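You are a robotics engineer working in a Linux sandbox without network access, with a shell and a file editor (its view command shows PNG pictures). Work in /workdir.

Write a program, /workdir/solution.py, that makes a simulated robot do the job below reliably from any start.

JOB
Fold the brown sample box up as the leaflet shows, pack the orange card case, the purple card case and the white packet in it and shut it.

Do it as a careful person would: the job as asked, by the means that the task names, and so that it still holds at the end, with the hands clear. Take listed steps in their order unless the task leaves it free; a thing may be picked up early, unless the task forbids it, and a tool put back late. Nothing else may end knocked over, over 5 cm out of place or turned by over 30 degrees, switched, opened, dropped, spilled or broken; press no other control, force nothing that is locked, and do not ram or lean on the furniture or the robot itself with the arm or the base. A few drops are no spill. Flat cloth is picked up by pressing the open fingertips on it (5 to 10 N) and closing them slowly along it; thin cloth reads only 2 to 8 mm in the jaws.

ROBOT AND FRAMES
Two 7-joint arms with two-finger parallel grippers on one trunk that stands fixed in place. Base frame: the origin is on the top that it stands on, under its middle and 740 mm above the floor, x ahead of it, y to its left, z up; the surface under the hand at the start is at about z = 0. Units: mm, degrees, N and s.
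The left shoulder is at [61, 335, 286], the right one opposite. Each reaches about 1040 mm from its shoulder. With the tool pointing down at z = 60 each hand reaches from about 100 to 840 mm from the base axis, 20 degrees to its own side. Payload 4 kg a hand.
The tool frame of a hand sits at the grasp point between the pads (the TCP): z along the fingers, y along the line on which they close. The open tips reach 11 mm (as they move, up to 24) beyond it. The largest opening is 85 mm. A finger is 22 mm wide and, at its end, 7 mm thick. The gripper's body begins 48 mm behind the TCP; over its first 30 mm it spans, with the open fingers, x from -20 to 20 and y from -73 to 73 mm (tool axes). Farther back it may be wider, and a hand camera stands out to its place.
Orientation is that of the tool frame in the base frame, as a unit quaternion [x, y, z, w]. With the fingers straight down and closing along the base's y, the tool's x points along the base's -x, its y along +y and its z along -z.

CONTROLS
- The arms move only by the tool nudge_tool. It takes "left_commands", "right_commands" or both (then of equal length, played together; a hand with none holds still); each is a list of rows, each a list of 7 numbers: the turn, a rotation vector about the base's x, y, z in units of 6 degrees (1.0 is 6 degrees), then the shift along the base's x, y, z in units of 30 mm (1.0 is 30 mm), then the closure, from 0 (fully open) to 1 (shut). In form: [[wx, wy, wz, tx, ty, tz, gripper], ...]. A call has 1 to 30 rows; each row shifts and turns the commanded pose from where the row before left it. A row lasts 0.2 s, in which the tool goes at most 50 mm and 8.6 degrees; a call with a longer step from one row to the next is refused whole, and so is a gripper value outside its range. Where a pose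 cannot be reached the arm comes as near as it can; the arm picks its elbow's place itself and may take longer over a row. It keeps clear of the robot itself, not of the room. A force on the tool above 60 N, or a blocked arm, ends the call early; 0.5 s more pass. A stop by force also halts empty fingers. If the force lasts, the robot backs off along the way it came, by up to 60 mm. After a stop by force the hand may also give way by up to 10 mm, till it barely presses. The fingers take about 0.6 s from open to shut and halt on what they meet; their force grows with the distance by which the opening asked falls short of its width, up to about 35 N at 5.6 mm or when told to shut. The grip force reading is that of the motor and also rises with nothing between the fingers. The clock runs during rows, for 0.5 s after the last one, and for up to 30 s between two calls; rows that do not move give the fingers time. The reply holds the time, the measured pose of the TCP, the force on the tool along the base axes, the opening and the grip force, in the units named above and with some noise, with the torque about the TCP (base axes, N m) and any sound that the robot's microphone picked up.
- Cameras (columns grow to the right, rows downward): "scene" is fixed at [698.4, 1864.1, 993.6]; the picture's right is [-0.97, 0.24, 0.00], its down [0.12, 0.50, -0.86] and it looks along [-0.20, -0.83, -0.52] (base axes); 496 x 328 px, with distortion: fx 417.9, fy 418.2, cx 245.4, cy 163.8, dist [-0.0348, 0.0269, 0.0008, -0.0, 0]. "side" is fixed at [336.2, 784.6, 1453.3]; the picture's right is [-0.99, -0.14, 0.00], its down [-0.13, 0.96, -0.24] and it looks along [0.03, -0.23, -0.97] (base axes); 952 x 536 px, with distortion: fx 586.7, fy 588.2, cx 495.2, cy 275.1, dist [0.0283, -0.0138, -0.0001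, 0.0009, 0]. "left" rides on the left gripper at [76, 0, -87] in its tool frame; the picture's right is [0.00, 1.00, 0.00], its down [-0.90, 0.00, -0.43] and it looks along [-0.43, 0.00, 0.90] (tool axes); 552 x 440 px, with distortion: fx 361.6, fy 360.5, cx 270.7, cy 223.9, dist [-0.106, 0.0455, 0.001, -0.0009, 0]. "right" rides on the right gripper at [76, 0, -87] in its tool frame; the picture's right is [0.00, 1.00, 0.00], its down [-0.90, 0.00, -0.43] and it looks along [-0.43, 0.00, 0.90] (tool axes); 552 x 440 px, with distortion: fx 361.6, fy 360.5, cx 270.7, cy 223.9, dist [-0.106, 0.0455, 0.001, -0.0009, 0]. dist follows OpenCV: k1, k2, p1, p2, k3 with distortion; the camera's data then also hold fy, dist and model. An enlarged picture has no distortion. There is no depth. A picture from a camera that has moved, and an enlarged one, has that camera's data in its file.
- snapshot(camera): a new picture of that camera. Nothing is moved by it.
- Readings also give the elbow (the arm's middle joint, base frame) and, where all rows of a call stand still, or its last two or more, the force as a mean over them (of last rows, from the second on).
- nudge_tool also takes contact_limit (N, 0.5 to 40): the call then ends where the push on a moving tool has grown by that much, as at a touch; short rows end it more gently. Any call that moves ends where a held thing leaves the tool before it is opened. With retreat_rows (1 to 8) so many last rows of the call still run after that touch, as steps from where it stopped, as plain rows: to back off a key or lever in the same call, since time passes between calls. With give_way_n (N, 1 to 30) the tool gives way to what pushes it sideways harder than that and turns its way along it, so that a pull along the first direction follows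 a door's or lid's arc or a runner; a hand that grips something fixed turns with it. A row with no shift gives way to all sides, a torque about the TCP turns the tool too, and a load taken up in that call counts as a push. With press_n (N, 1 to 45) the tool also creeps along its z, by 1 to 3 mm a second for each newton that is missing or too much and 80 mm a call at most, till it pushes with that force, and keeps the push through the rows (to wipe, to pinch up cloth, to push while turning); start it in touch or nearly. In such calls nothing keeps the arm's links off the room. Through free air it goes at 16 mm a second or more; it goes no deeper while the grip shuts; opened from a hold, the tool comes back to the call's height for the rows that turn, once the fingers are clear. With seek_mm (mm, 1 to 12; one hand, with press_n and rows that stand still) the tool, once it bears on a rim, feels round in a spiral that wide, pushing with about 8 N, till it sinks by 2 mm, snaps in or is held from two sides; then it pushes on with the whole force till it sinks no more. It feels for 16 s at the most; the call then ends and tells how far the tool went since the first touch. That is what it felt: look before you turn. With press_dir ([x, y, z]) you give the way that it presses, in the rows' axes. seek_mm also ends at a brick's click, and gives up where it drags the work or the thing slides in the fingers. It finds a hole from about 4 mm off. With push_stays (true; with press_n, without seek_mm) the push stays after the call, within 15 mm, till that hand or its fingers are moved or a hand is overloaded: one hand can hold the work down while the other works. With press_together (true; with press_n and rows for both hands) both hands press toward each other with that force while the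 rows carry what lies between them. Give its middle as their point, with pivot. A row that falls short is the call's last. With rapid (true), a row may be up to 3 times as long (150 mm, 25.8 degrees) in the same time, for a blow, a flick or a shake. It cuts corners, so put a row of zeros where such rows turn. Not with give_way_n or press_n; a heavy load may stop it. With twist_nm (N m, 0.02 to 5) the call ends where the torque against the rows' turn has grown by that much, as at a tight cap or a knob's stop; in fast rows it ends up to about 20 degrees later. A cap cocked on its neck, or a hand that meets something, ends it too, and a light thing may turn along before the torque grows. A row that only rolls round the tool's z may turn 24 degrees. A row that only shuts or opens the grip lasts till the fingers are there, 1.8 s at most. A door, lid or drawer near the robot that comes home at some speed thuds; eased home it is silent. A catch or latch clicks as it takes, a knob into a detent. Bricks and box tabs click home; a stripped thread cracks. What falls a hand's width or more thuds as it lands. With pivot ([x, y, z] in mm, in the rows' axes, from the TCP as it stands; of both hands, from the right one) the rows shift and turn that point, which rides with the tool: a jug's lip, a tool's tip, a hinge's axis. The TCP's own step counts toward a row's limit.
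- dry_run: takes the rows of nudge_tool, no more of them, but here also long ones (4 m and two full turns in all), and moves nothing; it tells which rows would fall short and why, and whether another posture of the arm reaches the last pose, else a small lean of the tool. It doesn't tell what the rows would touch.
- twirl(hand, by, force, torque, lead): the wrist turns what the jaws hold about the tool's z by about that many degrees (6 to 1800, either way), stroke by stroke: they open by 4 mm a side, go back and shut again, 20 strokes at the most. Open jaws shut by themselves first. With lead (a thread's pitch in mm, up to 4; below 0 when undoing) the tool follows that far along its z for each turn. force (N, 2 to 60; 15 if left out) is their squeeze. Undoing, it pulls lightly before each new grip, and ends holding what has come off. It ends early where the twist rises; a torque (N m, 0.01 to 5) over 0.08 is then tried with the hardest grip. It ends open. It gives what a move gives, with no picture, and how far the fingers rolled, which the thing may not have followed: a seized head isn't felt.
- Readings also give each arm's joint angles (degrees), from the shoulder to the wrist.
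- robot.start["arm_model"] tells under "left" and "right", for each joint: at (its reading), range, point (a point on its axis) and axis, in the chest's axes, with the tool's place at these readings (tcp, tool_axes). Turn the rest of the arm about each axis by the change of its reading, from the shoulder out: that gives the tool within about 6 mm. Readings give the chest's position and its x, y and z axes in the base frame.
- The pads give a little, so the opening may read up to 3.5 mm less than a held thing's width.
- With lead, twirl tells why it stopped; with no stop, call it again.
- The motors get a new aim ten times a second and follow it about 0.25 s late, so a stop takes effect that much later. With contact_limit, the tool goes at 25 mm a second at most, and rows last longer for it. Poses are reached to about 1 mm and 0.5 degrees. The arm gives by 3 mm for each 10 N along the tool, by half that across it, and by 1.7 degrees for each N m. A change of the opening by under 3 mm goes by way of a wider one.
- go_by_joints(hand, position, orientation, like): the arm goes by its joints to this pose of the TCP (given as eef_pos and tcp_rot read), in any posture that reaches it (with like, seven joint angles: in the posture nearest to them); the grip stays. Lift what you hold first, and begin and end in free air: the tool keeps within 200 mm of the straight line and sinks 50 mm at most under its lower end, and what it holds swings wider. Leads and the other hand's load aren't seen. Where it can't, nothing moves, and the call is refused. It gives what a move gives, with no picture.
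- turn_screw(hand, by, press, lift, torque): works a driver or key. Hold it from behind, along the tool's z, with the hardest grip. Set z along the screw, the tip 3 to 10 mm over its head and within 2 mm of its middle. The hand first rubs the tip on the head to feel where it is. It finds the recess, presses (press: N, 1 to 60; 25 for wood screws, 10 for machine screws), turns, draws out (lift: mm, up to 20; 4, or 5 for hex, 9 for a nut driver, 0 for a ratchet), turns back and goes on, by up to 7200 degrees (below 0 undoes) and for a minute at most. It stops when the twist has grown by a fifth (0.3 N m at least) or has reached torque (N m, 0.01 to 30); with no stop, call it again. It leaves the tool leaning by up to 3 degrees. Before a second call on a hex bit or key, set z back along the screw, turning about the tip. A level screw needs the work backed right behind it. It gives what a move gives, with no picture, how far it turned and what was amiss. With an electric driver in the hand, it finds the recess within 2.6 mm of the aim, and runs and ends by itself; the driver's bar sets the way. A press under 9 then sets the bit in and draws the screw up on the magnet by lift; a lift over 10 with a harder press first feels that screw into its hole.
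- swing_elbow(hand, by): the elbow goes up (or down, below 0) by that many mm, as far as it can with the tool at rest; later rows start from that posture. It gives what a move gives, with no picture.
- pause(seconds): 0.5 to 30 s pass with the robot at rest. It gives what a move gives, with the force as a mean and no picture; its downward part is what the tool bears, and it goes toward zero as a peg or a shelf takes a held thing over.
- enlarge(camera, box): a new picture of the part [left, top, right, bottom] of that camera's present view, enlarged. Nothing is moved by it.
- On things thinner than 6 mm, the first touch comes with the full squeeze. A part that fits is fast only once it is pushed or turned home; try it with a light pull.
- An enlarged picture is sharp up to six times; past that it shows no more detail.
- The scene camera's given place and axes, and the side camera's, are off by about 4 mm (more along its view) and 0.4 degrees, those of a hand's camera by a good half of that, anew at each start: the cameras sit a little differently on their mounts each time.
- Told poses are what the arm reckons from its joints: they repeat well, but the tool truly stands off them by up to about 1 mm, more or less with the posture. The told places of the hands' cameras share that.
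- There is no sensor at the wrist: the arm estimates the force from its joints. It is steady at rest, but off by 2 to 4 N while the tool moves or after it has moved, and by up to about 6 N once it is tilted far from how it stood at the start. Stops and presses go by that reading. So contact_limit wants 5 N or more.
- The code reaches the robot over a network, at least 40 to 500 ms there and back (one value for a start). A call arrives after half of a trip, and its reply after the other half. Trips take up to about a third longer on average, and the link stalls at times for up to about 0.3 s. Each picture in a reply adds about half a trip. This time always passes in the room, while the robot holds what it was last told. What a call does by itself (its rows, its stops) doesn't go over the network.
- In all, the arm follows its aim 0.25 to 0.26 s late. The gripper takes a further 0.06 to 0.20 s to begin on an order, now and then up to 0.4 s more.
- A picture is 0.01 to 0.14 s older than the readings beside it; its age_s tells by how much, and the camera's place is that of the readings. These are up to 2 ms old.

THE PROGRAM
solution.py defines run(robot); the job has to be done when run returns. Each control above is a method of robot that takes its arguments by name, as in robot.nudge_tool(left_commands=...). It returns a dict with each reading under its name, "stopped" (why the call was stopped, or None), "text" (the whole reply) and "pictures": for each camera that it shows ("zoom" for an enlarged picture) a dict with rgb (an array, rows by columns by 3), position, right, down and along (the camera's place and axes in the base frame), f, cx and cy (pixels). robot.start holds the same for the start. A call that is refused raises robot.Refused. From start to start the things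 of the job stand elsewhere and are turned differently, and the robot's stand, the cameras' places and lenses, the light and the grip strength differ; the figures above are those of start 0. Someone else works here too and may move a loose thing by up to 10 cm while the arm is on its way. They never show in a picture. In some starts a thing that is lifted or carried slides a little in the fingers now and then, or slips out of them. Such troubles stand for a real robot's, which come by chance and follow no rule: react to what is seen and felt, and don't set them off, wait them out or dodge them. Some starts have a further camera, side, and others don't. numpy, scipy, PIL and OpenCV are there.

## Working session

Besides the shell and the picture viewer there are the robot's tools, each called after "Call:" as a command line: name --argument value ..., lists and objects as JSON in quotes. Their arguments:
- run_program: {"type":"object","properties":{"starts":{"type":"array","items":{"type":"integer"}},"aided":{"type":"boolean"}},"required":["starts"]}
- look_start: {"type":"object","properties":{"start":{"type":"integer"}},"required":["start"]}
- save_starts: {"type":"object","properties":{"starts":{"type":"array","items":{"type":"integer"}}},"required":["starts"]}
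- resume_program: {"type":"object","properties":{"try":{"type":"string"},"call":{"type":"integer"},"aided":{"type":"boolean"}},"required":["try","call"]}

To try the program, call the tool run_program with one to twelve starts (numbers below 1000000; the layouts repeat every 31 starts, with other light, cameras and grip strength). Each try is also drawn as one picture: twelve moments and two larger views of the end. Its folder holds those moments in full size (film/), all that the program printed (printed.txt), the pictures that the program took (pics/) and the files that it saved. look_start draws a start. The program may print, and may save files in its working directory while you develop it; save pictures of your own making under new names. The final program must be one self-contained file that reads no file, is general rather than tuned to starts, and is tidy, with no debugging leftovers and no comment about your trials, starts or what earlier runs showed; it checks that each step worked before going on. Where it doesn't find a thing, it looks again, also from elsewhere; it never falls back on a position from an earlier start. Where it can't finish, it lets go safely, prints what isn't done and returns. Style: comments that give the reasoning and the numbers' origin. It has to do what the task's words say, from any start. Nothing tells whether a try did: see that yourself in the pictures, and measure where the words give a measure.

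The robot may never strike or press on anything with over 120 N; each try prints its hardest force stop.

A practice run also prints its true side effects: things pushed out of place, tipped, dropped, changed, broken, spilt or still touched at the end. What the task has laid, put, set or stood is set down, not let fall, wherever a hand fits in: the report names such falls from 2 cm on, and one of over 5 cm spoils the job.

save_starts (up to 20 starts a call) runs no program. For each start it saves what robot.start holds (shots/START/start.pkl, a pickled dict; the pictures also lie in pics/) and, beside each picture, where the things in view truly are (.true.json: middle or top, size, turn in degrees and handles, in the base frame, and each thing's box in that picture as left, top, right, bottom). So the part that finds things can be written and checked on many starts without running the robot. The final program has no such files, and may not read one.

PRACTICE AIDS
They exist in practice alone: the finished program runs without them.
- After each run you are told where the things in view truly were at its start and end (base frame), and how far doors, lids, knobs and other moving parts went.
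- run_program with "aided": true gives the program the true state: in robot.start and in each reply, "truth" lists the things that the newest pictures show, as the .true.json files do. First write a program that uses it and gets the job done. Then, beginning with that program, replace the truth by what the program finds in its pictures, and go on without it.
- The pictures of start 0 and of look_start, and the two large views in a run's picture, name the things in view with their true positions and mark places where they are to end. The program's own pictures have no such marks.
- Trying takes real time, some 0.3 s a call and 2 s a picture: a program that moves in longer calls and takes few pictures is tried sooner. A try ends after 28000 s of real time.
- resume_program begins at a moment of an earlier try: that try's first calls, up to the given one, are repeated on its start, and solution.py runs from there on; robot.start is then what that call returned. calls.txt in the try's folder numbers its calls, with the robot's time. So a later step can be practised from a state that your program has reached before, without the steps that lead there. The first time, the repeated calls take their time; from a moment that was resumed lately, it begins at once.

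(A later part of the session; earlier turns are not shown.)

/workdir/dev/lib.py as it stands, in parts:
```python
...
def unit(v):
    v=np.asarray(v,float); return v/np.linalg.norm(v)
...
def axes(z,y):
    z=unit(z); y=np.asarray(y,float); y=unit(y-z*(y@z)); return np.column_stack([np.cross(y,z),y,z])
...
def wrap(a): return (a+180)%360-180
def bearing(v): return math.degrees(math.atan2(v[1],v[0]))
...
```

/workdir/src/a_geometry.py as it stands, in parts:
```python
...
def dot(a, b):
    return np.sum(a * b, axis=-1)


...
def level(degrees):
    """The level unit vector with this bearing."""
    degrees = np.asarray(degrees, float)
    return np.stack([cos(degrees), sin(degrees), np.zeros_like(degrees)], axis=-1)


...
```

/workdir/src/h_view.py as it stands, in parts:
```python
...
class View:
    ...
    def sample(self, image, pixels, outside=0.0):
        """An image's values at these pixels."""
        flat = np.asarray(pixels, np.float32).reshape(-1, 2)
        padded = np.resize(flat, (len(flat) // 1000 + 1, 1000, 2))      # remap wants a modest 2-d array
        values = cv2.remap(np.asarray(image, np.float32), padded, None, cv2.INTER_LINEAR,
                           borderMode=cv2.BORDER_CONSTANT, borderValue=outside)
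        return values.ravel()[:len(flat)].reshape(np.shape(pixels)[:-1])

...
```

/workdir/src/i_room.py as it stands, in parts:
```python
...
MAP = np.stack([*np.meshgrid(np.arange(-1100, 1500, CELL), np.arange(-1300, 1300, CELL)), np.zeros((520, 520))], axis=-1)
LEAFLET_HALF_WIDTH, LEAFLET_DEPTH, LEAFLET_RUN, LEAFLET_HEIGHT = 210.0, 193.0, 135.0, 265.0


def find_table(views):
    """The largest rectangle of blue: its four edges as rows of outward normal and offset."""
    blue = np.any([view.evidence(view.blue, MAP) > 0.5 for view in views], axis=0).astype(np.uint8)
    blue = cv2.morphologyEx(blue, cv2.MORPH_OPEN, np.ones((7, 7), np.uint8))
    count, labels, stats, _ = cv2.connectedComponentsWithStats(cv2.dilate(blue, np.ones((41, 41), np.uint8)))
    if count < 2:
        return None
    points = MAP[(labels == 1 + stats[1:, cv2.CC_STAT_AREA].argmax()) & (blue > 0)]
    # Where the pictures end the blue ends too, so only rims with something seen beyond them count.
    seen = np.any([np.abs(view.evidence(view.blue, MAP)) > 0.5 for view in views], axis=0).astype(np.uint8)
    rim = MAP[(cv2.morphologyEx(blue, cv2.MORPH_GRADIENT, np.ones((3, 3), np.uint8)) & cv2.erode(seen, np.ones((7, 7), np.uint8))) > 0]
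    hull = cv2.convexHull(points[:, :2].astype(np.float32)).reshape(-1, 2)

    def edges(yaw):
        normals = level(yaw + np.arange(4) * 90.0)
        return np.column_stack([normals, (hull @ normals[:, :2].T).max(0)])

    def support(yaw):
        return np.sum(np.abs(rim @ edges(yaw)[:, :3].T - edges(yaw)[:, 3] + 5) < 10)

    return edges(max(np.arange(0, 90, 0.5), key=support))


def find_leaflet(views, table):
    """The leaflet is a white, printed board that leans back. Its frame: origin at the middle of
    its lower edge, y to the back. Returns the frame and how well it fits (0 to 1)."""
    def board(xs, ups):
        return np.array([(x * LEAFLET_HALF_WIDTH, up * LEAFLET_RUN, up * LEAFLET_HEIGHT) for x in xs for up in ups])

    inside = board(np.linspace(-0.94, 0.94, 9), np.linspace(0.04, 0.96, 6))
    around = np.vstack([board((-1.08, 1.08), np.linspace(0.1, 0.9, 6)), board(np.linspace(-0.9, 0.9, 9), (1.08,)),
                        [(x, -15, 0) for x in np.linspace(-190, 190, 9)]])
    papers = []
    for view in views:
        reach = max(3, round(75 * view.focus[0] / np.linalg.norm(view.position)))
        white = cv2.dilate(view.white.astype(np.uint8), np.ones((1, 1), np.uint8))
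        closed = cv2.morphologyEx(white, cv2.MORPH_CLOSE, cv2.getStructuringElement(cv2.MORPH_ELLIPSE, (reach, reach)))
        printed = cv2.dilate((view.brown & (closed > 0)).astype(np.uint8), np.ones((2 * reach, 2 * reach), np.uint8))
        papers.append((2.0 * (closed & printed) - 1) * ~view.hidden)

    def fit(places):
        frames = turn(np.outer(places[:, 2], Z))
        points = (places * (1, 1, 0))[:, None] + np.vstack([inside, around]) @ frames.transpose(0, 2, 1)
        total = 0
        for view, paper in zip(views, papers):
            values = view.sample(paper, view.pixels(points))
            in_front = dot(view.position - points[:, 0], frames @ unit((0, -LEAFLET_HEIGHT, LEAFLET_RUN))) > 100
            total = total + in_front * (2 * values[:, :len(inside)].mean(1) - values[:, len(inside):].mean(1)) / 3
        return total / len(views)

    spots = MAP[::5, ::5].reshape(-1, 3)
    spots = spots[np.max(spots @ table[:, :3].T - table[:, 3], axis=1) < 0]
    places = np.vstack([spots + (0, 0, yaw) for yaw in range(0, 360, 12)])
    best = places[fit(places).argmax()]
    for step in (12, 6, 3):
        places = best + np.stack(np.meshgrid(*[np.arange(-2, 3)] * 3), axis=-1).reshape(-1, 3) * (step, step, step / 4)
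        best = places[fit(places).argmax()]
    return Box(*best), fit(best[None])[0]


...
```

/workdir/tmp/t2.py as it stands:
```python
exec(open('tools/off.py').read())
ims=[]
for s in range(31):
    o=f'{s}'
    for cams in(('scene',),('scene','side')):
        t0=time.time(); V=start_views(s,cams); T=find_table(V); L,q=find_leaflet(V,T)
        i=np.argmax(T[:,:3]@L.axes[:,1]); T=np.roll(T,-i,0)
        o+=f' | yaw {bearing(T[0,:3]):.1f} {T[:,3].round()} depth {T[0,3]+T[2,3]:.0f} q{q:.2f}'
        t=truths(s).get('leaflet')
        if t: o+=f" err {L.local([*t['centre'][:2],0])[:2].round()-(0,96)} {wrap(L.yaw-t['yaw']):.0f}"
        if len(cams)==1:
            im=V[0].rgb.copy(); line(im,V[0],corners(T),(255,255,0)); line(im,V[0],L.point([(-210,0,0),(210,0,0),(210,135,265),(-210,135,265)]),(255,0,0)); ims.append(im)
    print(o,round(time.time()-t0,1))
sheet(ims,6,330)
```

View /workdir/tmp/m.png

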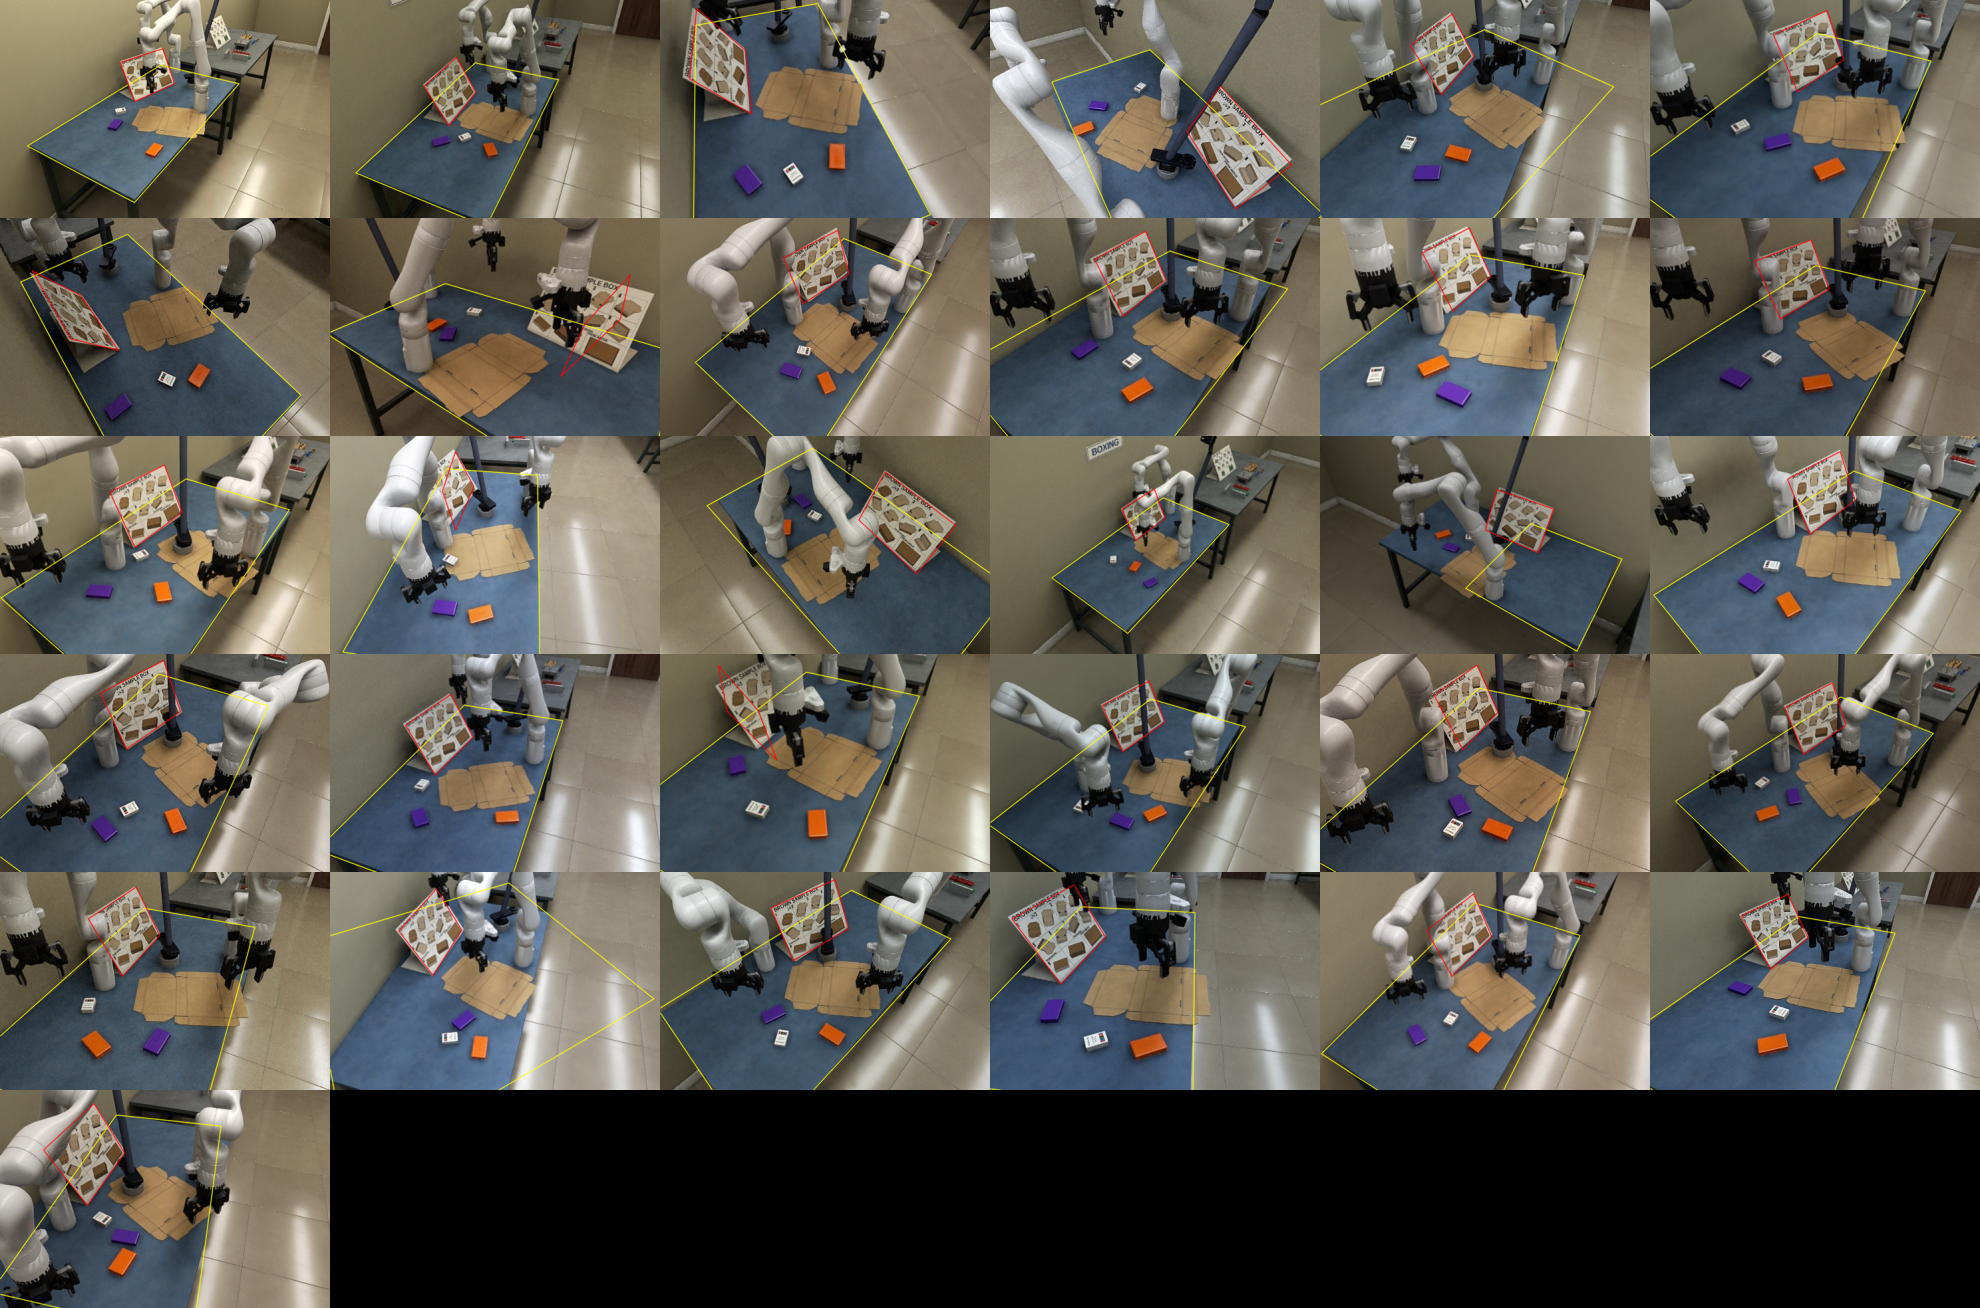

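```bash
cd /workdir; python3 - <<'P'
s=open('src/i_room.py').read()
a=s.index('CELL = '); b=s.index('def find_leaflet')
s=s[:a]+'''LEAFLET_HALF_WIDTH, LEAFLET_DEPTH, LEAFLET_RUN, LEAFLET_HEIGHT = 210.0, 193.0, 135.0, 265.0


def grid(xs, ys):
    """Points on the table's plane, x along the columns."""
    x, y = np.meshgrid(xs, ys)
    return np.stack([x, y, np.zeros_like(x)], axis=-1).astype(float)


def best_run(values):
    """The stretch of a sequence with the largest sum."""
    sums = np.concatenate([[0], np.cumsum(values)])
    end = np.argmax(sums - np.minimum.accumulate(sums))
    return np.argmin(sums[:end + 1]), end


def find_table(views):
    """The rectangle that holds the most blue and the least floor and wall. Returns its edges as
    rows of outward normal and offset, the two long ones first, or None."""
    cell = 8.0
    ticks = np.arange(-1500, 1500, cell)
    blue, beyond = 0, 0
    for view in views:
        # Card, paper and the robot may hide the table; they speak neither for nor against it.
        things = cv2.dilate((view.brown | view.white | view.hidden).astype(np.uint8), np.ones((5, 5), np.uint8)) > 0
        pixels = view.pixels(grid(ticks, ticks))
        blue = np.maximum(blue, view.sample(view.blue & ~view.hidden, pixels))
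        beyond = np.maximum(beyond, view.sample(~view.blue & ~things, pixels))
    if blue.sum() * cell ** 2 < 1e5:
        return None
    evidence = np.where(blue > 0.5, 1.0, -0.02 - beyond).astype(np.float32)

    def fit(yaw):
        middle = -ticks[0] / cell
        turned = cv2.warpAffine(evidence, cv2.getRotationMatrix2D((middle, middle), yaw, 1), evidence.shape, borderValue=-0.02)
        rows = best_run(np.maximum(turned, 0).sum(1) - 10)
        for _ in range(3):
            columns = best_run(turned[slice(*rows)].sum(0))
            rows = best_run(turned[:, slice(*columns)].sum(1))
        (left, right), (low, high) = (ticks[0] + (np.array(run) - 0.5) * cell for run in (columns, rows))
        edges = np.column_stack([level(yaw + np.array([0, 180, 90, 270])), [right, -left, high, -low]])
        return turned[slice(*rows), slice(*columns)].sum(), edges if right - left < high - low else edges[[2, 3, 0, 1]]

    return max(map(fit, np.arange(0, 90, 0.75)), key=lambda result: result[0])[1]


'''+s[b:]
s=s.replace('''        white = cv2.dilate(view.white.astype(np.uint8), np.ones((1, 1), np.uint8))
        closed = cv2.morphologyEx(white, cv2.MORPH_CLOSE,''','''        closed = cv2.morphologyEx(view.white.astype(np.uint8), cv2.MORPH_CLOSE,''')
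s=s.replace('''            in_front = dot(view.position - points[:, 0], frames @ unit((0, -LEAFLET_HEIGHT, LEAFLET_RUN))) > 100
''','''            squarely = dot(unit(view.position - points[:, 0]), frames @ unit((0, -LEAFLET_HEIGHT, LEAFLET_RUN)))
            in_front = np.clip(squarely / 0.4, 0, 1)
''')
a=s.index('    spots = MAP'); b=s.index('    best = places[fit')
s=s[:a]+'''    # It stands toward the back of the table and is read from the front, whichever edge that is.
    spots = grid(*[np.arange(-1300, 1300, 20)] * 2).reshape(-1, 3)
    depths = table[:, 3] - spots @ table[:, :3].T
    places = np.vstack([spots[(depths.min(1) > 0) & (depths[:, edge] < 400)] + (0, 0, bearing(table[edge]) - 90 + askew)
                        for edge in (0, 1) for askew in range(-48, 49, 8)])
'''+s[b:]
open('src/i_room.py','w').write(s)
s=open('tmp/t2.py').read()
s=s.replace("i=np.argmax(T[:,:3]@L.axes[:,1]); T=np.roll(T,-i,0)","i=np.argmax(T[:2,:3]@L.axes[:,1]); T=T[[i,2,1-i,3]]").replace("{T[:,3].round()} depth {T[0,3]+T[2,3]:.0f}","{T[:,3].round().astype(int)}").replace("q{q:.2f}'","q{q:.2f} L{L.origin[:2].round().astype(int)} {wrap(L.yaw+90-bearing(T[0])):.0f}'")
open('tmp/t2.py','w').write(s)
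P
python3 tmp/t2.py
```

```text
0 | yaw -45.0 [ 480 1152  280  264] q0.59 L[303  -5] -14 err [ -6. -16.] -2 | yaw -45.0 [ 480 1152  272  264] q0.61 L[297  -6] -12 err [ -9. -13.] 1 0.6
1 | yaw -45.0 [ 464 1168  272  208] q0.99 L[469 126] 2 err [23. -8.] 0 | yaw -45.0 [ 472 1168  272  208] q0.88 L[466 117] 2 err [ 14. -12.] 0 0.6
2 | yaw -45.8 [ 464 1064  288  248] q0.94 L[337  26] -3 err [9. 2.] 0 | yaw -45.0 [ 472 1152  272  248] q0.77 L[334  23] -4 err [5. 2.] 0 0.6
3 | yaw -135.0 [416 480 304 888] q0.83 L[-177  -60] -9 | yaw -135.0 [416 496 328 904] q0.80 L[-171  -69] -10 0.5
4 | yaw -135.0 [424 504 320 880] q0.76 L[-183  -94] 2 | yaw -135.0 [424 496 320 904] q0.81 L[-174  -97] 2 0.6
5 | yaw -135.0 [416 520 336 904] q0.77 L[-141  -76] -6 | yaw -135.0 [432 488 336 912] q0.75 L[-106 -137] -12 0.5
6 | yaw -45.0 [ 464 1160  288  240] q0.80 L[366  46] -1 err [2. 2.] -1 | yaw -45.0 [ 464 1160  288  240] q0.74 L[369  49] -2 err [5. 2.] -2 0.6
7 | yaw 45.8 [ 448  240  296 1048] q0.56 L[ 634 -329] -10 err [-2. 12.] 1 | yaw 44.2 [ 480  256  288 1144] q0.61 L[ 643 -305] -10 err [ 9. -9.] -0 0.6
8 | yaw -135.0 [416 608 328 792] q0.75 L[-174  -98] -10 | yaw -135.0 [424 600 328 800] q0.69 L[-180  -86] -6 0.6
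9 | yaw -135.8 [416 600 328 808] q0.85 L[-192  -88] 3 | yaw -135.8 [416 600 328 800] q0.63 L[-189  -91] 2 0.6
10 | yaw -135.0 [440 560 320 816] q0.77 L[-205  -63] -2 | yaw -135.0 [432 560 328 896] q0.70 L[-169  -91] -5 0.6
11 | yaw -135.8 [424 488 328 896] q0.76 L[-146 -131] -5 | yaw -135.0 [432 504 320 896] q0.77 L[-155 -128] -6 0.7
12 | yaw -135.0 [424 704 328 704] q0.77 L[-203  -92] 0 | yaw -135.0 [424 704 328 704] q0.59 L[-180  -94] -1 0.6
13 | yaw -135.0 [416 512 344 864] q0.57 L[-206   40] 7 | yaw -135.0 [416 512 344 904] q0.49 L[-134  -62] -13 0.5
14 | yaw 45.0 [ 472  248  272 1144] q0.77 L[ 600 -231] -2 err [-8. -6.] -2 | yaw 45.0 [ 472  248  280 1144] q0.82 L[ 594 -234] 0 err [-4.  1.] 0 0.5
15 | yaw -45.0 [ 472 1056  280  360] q0.43 L[277 -88] -3 err [-4. -5.] -4 | yaw -45.0 [ 472 1056  280  360] q0.43 L[277 -89] -1 err [-1. -5.] -2 0.6
16 | yaw -135.0 [424 688 336 712] q0.74 L[-157 -123] -4 | yaw -135.0 [424 688 336 712] q0.79 L[-151 -120] -7 0.6
17 | yaw -134.3 [336 520 416 904] q0.73 L[-80 -83] 5 | yaw -135.0 [328 504 424 904] q0.69 L[-68 -71] 0 0.6
18 | yaw -135.0 [368 552 376 848] q0.68 L[-115  -60] -12 | yaw -135.8 [360 552 384 848] q0.69 L[-109  -57] -13 0.6
19 | yaw -45.0 [ 472 1168  280  240] q0.94 L[448 103] -6 err [14.  3.] -1 | yaw -45.0 [ 472 1152  280  248] q0.82 L[446 103] -6 err [12.  4.] -1 0.5
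20 | yaw -45.0 [ 472 1104  280  256] q0.57 L[477  34] 25 err [ 28. -66.] 26 | yaw -45.0 [ 472 1144  280  256] q0.58 L[440  54] -2 err [ -1. -17.] -0 0.7
21 | yaw -135.0 [432 696 320 712] q0.78 L[-306   49] -10 | yaw -135.0 [432 704 320 712] q0.80 L[-308   51] -9 0.6
22 | yaw -135.0 [432 624 320 800] q0.84 L[-235  -33] -1 | yaw -135.0 [432 616 328 808] q0.84 L[-203  -54] -6 0.6
23 | yaw -135.8 [416 600 336 808] q0.75 L[-186  -51] -1 | yaw -135.0 [424 608 336 808] q0.75 L[-194  -57] -2 0.6
24 | yaw -135.0 [368 552 376 816] q0.79 L[-150  -79] 4 | yaw -135.0 [368 552 376 856] q0.72 L[-114 -103] 1 0.6
25 | yaw -45.0 [ 480 1152  272  272] q0.82 L[389  43] -2 err [ 7. -8.] 2 | yaw -45.0 [ 480 1144  272  272] q0.54 L[386  49] -4 err [ 5. -1.] -0 0.6
26 | yaw -135.0 [320 608 432 792] q0.74 L[-100  -23] -7 | yaw -135.0 [320 600 432 800] q0.75 L[-100  -23] -6 0.5
27 | yaw -44.3 [488 984 272 296] q0.86 L[394  64] -9 err [ -5. -11.] -0 | yaw -44.3 [ 488 1144  272  296] q0.61 L[397  73] -8 err [ 4. -6.] 0 0.6
28 | yaw -135.0 [424 472 320 912] q0.71 L[-122 -146] -2 | yaw -135.0 [424 472 328 904] q0.46 L[-128 -143] -4 0.6
29 | yaw -45.0 [ 480 1160  272  248] q0.87 L[351  20] -4 err [  5. -10.] 0 | yaw -45.0 [ 480 1160  272  248] q0.71 L[348  20] -4 err [ 4. -8.] 1 0.6
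30 | yaw -135.0 [384 664 368 600] q0.64 L[-157  -68] 1 | yaw -135.0 [368 664 384 744] q0.70 L[-155  -74] -1 0.6
```

```bash
cd /workdir && ls && wc -l src/* dev/* && cat b.sh l.sh
```

```text
__pycache__
b.sh
dev
l.sh
pics
runs
shots
solution.py
src
start0
tmp
tools
   65 src/a_geometry.py
  111 src/b_box.py
   89 src/c_arm.py
  160 src/d_hands.py
   94 src/e_plan.py
  105 src/f_strokes.py
   78 src/g_work.py
   73 src/h_view.py
   93 src/i_room.py
   28 dev/cal.py
   81 dev/dev.py
   16 dev/e1.py
    4 dev/e10.py
    3 dev/e11.py
   18 dev/e2.py
   31 dev/e3.py
   27 dev/e4.py
   14 dev/e5.py
   25 dev/e6.py
   15 dev/e7.py
   14 dev/e8.py
   16 dev/e9.py
  124 dev/lib.py
 1284 total
#!/bin/bash
# build solution.py from src/, dev/dev.py and one experiment: b.sh exp.py [runprefix call]
cd /workdir
python3 - "$@" <<'P'
import sys,glob
st=None
if len(sys.argv)>2: st=open(glob.glob(f'runs/{sys.argv[2]}*')[0]+f'/state/{sys.argv[3]}.pkl','rb').read()
src=''.join(open(f).read() for f in sorted(glob.glob('src/*.py')))
open('solution.py','w').write(f'RESUME={st!r}\n'+src+open('dev/dev.py').read()+open(sys.argv[1]).read())
P
python3 -m py_compile solution.py
#!/bin/bash
# l.sh [lines] [runprefix]
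n=${2:-$(ls /workdir/runs | tail -1 | cut -d_ -f1)}
for d in /workdir/runs/${n}*; do echo "== $(basename $d)"; tail -${1:-60} $d/log.txt 2>/dev/null; tail -8 $d/printed.txt; done
```

```bash
cd /workdir && cat src/a_geometry.py src/b_box.py src/c_arm.py
```

```text
import math

import cv2
import numpy as np
from scipy.spatial.transform import Rotation

X, Y, Z = np.eye(3)
HANDS = ("left", "right")
OTHER = {"left": "right", "right": "left"}


class Trouble(Exception):
    """A step could not be done; the text says which."""


# ---------------------------------------------------------------- geometry

def unit(v):
    v = np.asarray(v, float)
    return v / np.maximum(np.linalg.norm(v, axis=-1, keepdims=True), 1e-9)


def dot(a, b):
    return np.sum(a * b, axis=-1)


def cos(degrees):
    return np.cos(np.radians(degrees))


def sin(degrees):
    return np.sin(np.radians(degrees))


def wrap(degrees):
    return (degrees + 180) % 360 - 180


def bearing(v):
    v = np.asarray(v, float)
    return np.degrees(np.arctan2(v[..., 1], v[..., 0]))


def level(degrees):
    """The level unit vector with this bearing."""
    degrees = np.asarray(degrees, float)
    return np.stack([cos(degrees), sin(degrees), np.zeros_like(degrees)], axis=-1)


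def turn(vector):
    """The rotation matrix of a rotation vector in degrees."""
    return Rotation.from_rotvec(np.radians(vector)).as_matrix()


def turn_vector(matrix):
    return np.degrees(Rotation.from_matrix(matrix).as_rotvec())


def downward(camera, lean=(0.0, 0.0, 0.0)):
    """Tool axes with the fingers down, the camera on the side with that bearing and
    the wrist leaning over by the level vector `lean` (degrees)."""
    x = level(camera)
    z = np.broadcast_to(-Z, x.shape)
    return turn(np.cross(Z, lean)) @ np.stack([x, np.cross(z, x), z], axis=-1)


# ---------------------------------------------------------------- the box

# The box's own frame: origin on the table under the middle of the floor, x along its
# width, y toward the lid. All sizes are measured on pictures of the flat blank.
CARD = 3.0                       # thickness; the creases lie in its middle
HALF_X, HALF_Y = 121.5, 71.5     # floor, to its creases
WALL = 45.0                      # height of the walls
EAR_Y = 68.0                     # where the ears hinge on the sides
TOP, INNER = 7.0, 42.0           # wall top and inner wall, without the tabs
LID_X, LID = 117.0, 133.0        # half width and depth of the lid
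FLAP = 37.0                      # lid flap and lid wings
FRONT_CREASE = -HALF_Y - WALL
LID_CREASE = HALF_Y + WALL
FLAP_CREASE = LID_CREASE + LID
SIDES = {"left": -1, "right": 1}
SLOTS = [[(s * 49, -66.8), (s * 85.6, -66.8), (s * 85.6, -62.3), (s * 49, -62.3)] for s in (-1, 1)]


def both_halves(half):
    return half + [(-x, y) for x, y in reversed(half)]


def make_panels():
    """name: (panel it hangs on, point of the crease, direction away from the crease, outline)"""
    panels = {
        "floor": (None, None, None, both_halves([(122.5, -71.5), (122.5, 71.5)])),
        "front wall": ("floor", (0, -HALF_Y), -Y, both_halves([(122.5, -71.5), (122.5, -117)])),
        "wall top": ("front wall", (0, FRONT_CREASE), -Y, both_halves([(118.7, -116.5), (118.3, -123.5)])),
        "inner wall": ("wall top", (0, FRONT_CREASE - TOP), -Y, both_halves(
            [(118.3, -123.5), (116, -166), (84.6, -166), (82.7, -169), (52, -169), (49.6, -166)])),
        "back wall": ("floor", (0, HALF_Y), Y, both_halves([(122, 71.5), (122, 117.5)])),
        "lid": ("back wall", (0, LID_CREASE), Y, both_halves([(117.6, 116.5), (117.6, 250.5)])),
        "lid flap": ("lid", (0, FLAP_CREASE), Y, both_halves([(112, 249.5), (100.5, 286.7)])),
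    }
    for side, s in SIDES.items():
        def mirrored(outline):
            return [(s * x, y) for x, y in outline]
        panels[side + " side"] = ("floor", (s * HALF_X, 0), s * X, mirrored(
            [(121.5, -68.8), (166.5, -68.8), (166.5, 68.8), (121.5, 68.8)]))
        panels[side + " front ear"] = (side + " side", (0, -EAR_Y), -Y, mirrored(
            [(124.8, -68), (164.7, -68), (164.7, -107), (155, -126.3), (124.8, -126.3)]))
        panels[side + " back ear"] = (side + " side", (0, EAR_Y), Y, mirrored(
            [(124.8, 68), (164.7, 68), (164.7, 101.2), (154.8, 121), (124.8, 121)]))
        panels[side + " lid wing"] = ("lid", (s * LID_X, 0), s * X, mirrored(
            [(117, 123.6), (124.8, 125.1), (132.1, 130), (139.7, 138.4), (147.1, 150.3),
             (154.2, 164.3), (154.2, 229), (117, 243.5)]))
    return panels


PANELS = make_panels()


class Box:
    """Where the box lies and how far each crease is folded (degrees from flat)."""

    def __init__(self, x, y, yaw, folds=None):
        self.origin = np.array([x, y, 0.0])
        self.yaw = yaw
        self.axes = turn(yaw * Z)
        self.folds = dict(folds or {})

    def at(self, x, y, yaw):
        return Box(x, y, yaw, self.folds)

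    def folded(self, folds):
        return Box(*self.origin[:2], self.yaw, {**self.folds, **folds})

    def point(self, local):
        return self.origin + np.asarray(local, float) @ self.axes.T

    def local(self, point):
        return (np.asarray(point, float) - self.origin) @ self.axes

    def placing(self, name):
        """Rotation and shift that take a panel from the flat blank to its place."""
        parent, crease, away, _ = PANELS[name]
        if parent is None:
            return self.axes, self.origin
        axes, origin = self.placing(parent)
        fold = turn(self.folds.get(name, 0.0) * np.cross(away, Z))
        hinge = np.array([*crease, CARD / 2])
        return axes @ fold, origin + axes @ (hinge - fold @ hinge)

    def on_panel(self, name, flat, depth=CARD / 2):
        """Where points of the flat blank now are; depth 0 is the box's outer face."""
        axes, origin = self.placing(name)
        flat = np.asarray(flat, float)
        return origin + np.concatenate([flat, np.full((*flat.shape[:-1], 1), depth)], axis=-1) @ axes.T

    def outline(self, name, depth=CARD / 2):
        return self.on_panel(name, PANELS[name][3], depth)

    def cloud(self):
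        """Points all over the card, to keep the hands off it."""
        return np.vstack([self.on_panel(name, PANEL_POINTS[name]) for name in PANELS])


def cover(outline, spacing=24.0):
    """Points on the rim and the face of an outline, at most `spacing` apart."""
    corners = np.array(outline, float)
    rim = [a + (b - a) * t for a, b in zip(corners, np.roll(corners, -1, axis=0))
           for t in np.linspace(0, 1, math.ceil(np.linalg.norm(b - a) / spacing), endpoint=False)]
    low, high = corners.min(0), corners.max(0)
    xs, ys = (np.linspace(a, b, math.ceil((b - a) / spacing) + 1)[1:-1] for a, b in zip(low, high))
    face = [(x, y) for x in xs for y in ys if cv2.pointPolygonTest(corners.astype(np.float32), (x, y), False) > 0]
    return np.array(rim + face)


PANEL_POINTS = {name: cover(panel[3]) for name, panel in PANELS.items()}


# ---------------------------------------------------------------- the arms and the room

# Link lengths and joint ranges follow robot.start["arm_model"].
SHOULDER = {"left": np.array([60.0, 330.0, 286.0]), "right": np.array([60.0, -330.0, 286.0])}
UPPER_ARM, FOREARM, WRIST = 420.8, 314.4, 309.5
FOLDED_REACH = 243.0             # shoulder to wrist with the elbow at its 145 degree limit
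FULL_GAP = 85.0
TIP_X, TIP_Y = 11.0, 6.3         # half size of the two shut fingertips; one finger is TIP_Y thick

# The hand and the mast as balls (x, y, z, radius), fitted to their pictures.
HAND_BALLS = np.array([
    (0, 0, -85, 42), (0, 0, -130, 44), (0, 42, -65, 24), (0, -42, -65, 24),
    (80, 0, -98, 28), (-50, 0, -115, 18), (50, 0, -168, 36),
    (0, 0, -175, 44), (0, 0, -220, 46), (0, 0, -265, 48), (0, 0, -WRIST, 54)], float)
MAST_BALLS = np.array([(0, 0, 30, 45), (35, 0, 75, 32), (-70, 0, 65, 36)]
                      + [(10 - 0.25 * z, 0, z, 26) for z in range(100, 1000, 45)], float)
FINGER_BALLS = 4                 # the first balls of an arm are its fingers


def tip_reach(gap):
    """How far the fingertips stand beyond the TCP: they swing on 57.5 mm links."""
    return math.sqrt(57.5 ** 2 - (gap / 2 - 5.7) ** 2) - 33.8


def tip_extent(axes, direction):
    """How far the shut fingertips' rim stands out from the tool's axis in a direction."""
    return TIP_X * np.abs(direction @ axes[:, 0]) + TIP_Y * np.abs(direction @ axes[:, 1])


def arm_shape(hand, tcp, axes, gap=0.0, elbow=None):
    """For tool poses (n of them): the arm as balls, and the slack to its joint limits in mm.
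    The elbow is taken at its highest place unless it is given."""
    tcp, axes = np.reshape(tcp, (-1, 3)), np.reshape(axes, (-1, 3, 3))
    shoulder, along = SHOULDER[hand], axes[:, :, 2]
    wrist = tcp - WRIST * along
    reach = np.linalg.norm(wrist - shoulder, axis=1)
    if elbow is None:
        out = unit(wrist - shoulder)
        ahead = np.clip((UPPER_ARM ** 2 - FOREARM ** 2 + reach ** 2) / (2 * reach), -UPPER_ARM, UPPER_ARM)
        elbow = (shoulder + ahead[:, None] * out
                 + np.sqrt(UPPER_ARM ** 2 - ahead ** 2)[:, None] * unit(Z - out * out[:, 2:]))
    forearm = unit(wrist - elbow)
    bend = np.degrees(np.arccos(np.clip(dot(forearm, along), -1, 1)))
    roll = np.degrees(np.arctan2(dot(forearm, axes[:, :, 1]), dot(forearm, axes[:, :, 0])))
    # The wrist bends by 117 degrees at most and is singular when straight. From about
    # 150 degrees of roll on, the arm swings its elbow aside to spare the last joint.
    slack = np.min([UPPER_ARM + FOREARM - reach, reach - FOLDED_REACH,
                    4 * (117 - bend), 4 * (bend - 15), 2 * (150 - np.abs(roll))], axis=0)

    reach_of_tip = tip_reach(gap)
    fingers = [(0, s * y, z, r) for s in (-1, 1)
               for y, z, r in ((gap / 2, reach_of_tip - 14, 11), (gap * 0.37 + 20, reach_of_tip - 52, 18))]
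    local = np.vstack([fingers, HAND_BALLS])
    links = [wrist + (elbow - wrist) * t for t in (0.2, 0.4, 0.6, 0.8)]
    links += [elbow + (shoulder - elbow) * t + 0 * wrist for t in (0, 0.17, 0.34, 0.5, 0.67, 0.84, 1)]
    links += [shoulder * (1, 1, t) + 0 * wrist for t in (0.7, 0.42, 0.14)]
    centres = np.concatenate([tcp[:, None] + local[:, :3] @ axes.transpose(0, 2, 1), np.stack(links, axis=1)], axis=1)
    radii = np.concatenate([local[:, 3], [46] * 4, [58] + [52] * 6, [50] * 3])
    return np.concatenate([centres, np.broadcast_to(radii[:, None], (len(tcp), len(radii), 1))], axis=2), slack


def gaps(balls, others):
    """For each of n sets of balls, the least gap to one set of other balls."""
    a, b = balls.astype(np.float32), others.reshape(-1, 4).astype(np.float32)
    square = dot(a[..., :3], a[..., :3])[..., None] + dot(b[:, :3], b[:, :3]) - 2 * a[..., :3] @ b[:, :3].T
    return (np.min(np.sqrt(np.maximum(square, 0)) - b[:, 3], axis=-1) - a[..., 3]).min(axis=-1)


def as_balls(points, radius=0.0):
    return np.column_stack([points, np.full(len(points), radius)])


class Room:
    """What must not be touched. Each solid is convex: rows of outward normal and offset."""

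    def __init__(self, table=None, solids=()):
        self.table = table
        self.solids = list(solids)

    def gaps(self, balls):
        """For each of n arms, the least gap of its moving part to the room and the mast."""
        moving = balls[:, :-4]
        least = np.minimum(gaps(moving, MAST_BALLS), np.min(moving[:, FINGER_BALLS:, 2] - moving[:, FINGER_BALLS:, 3], axis=1) + 20)
        for solid in self.solids:
            outside = np.max(moving[..., :3] @ solid[:, :3].T - solid[:, 3], axis=-1)
            least = np.minimum(least, np.min(outside - moving[..., 3], axis=1))
        return least
```

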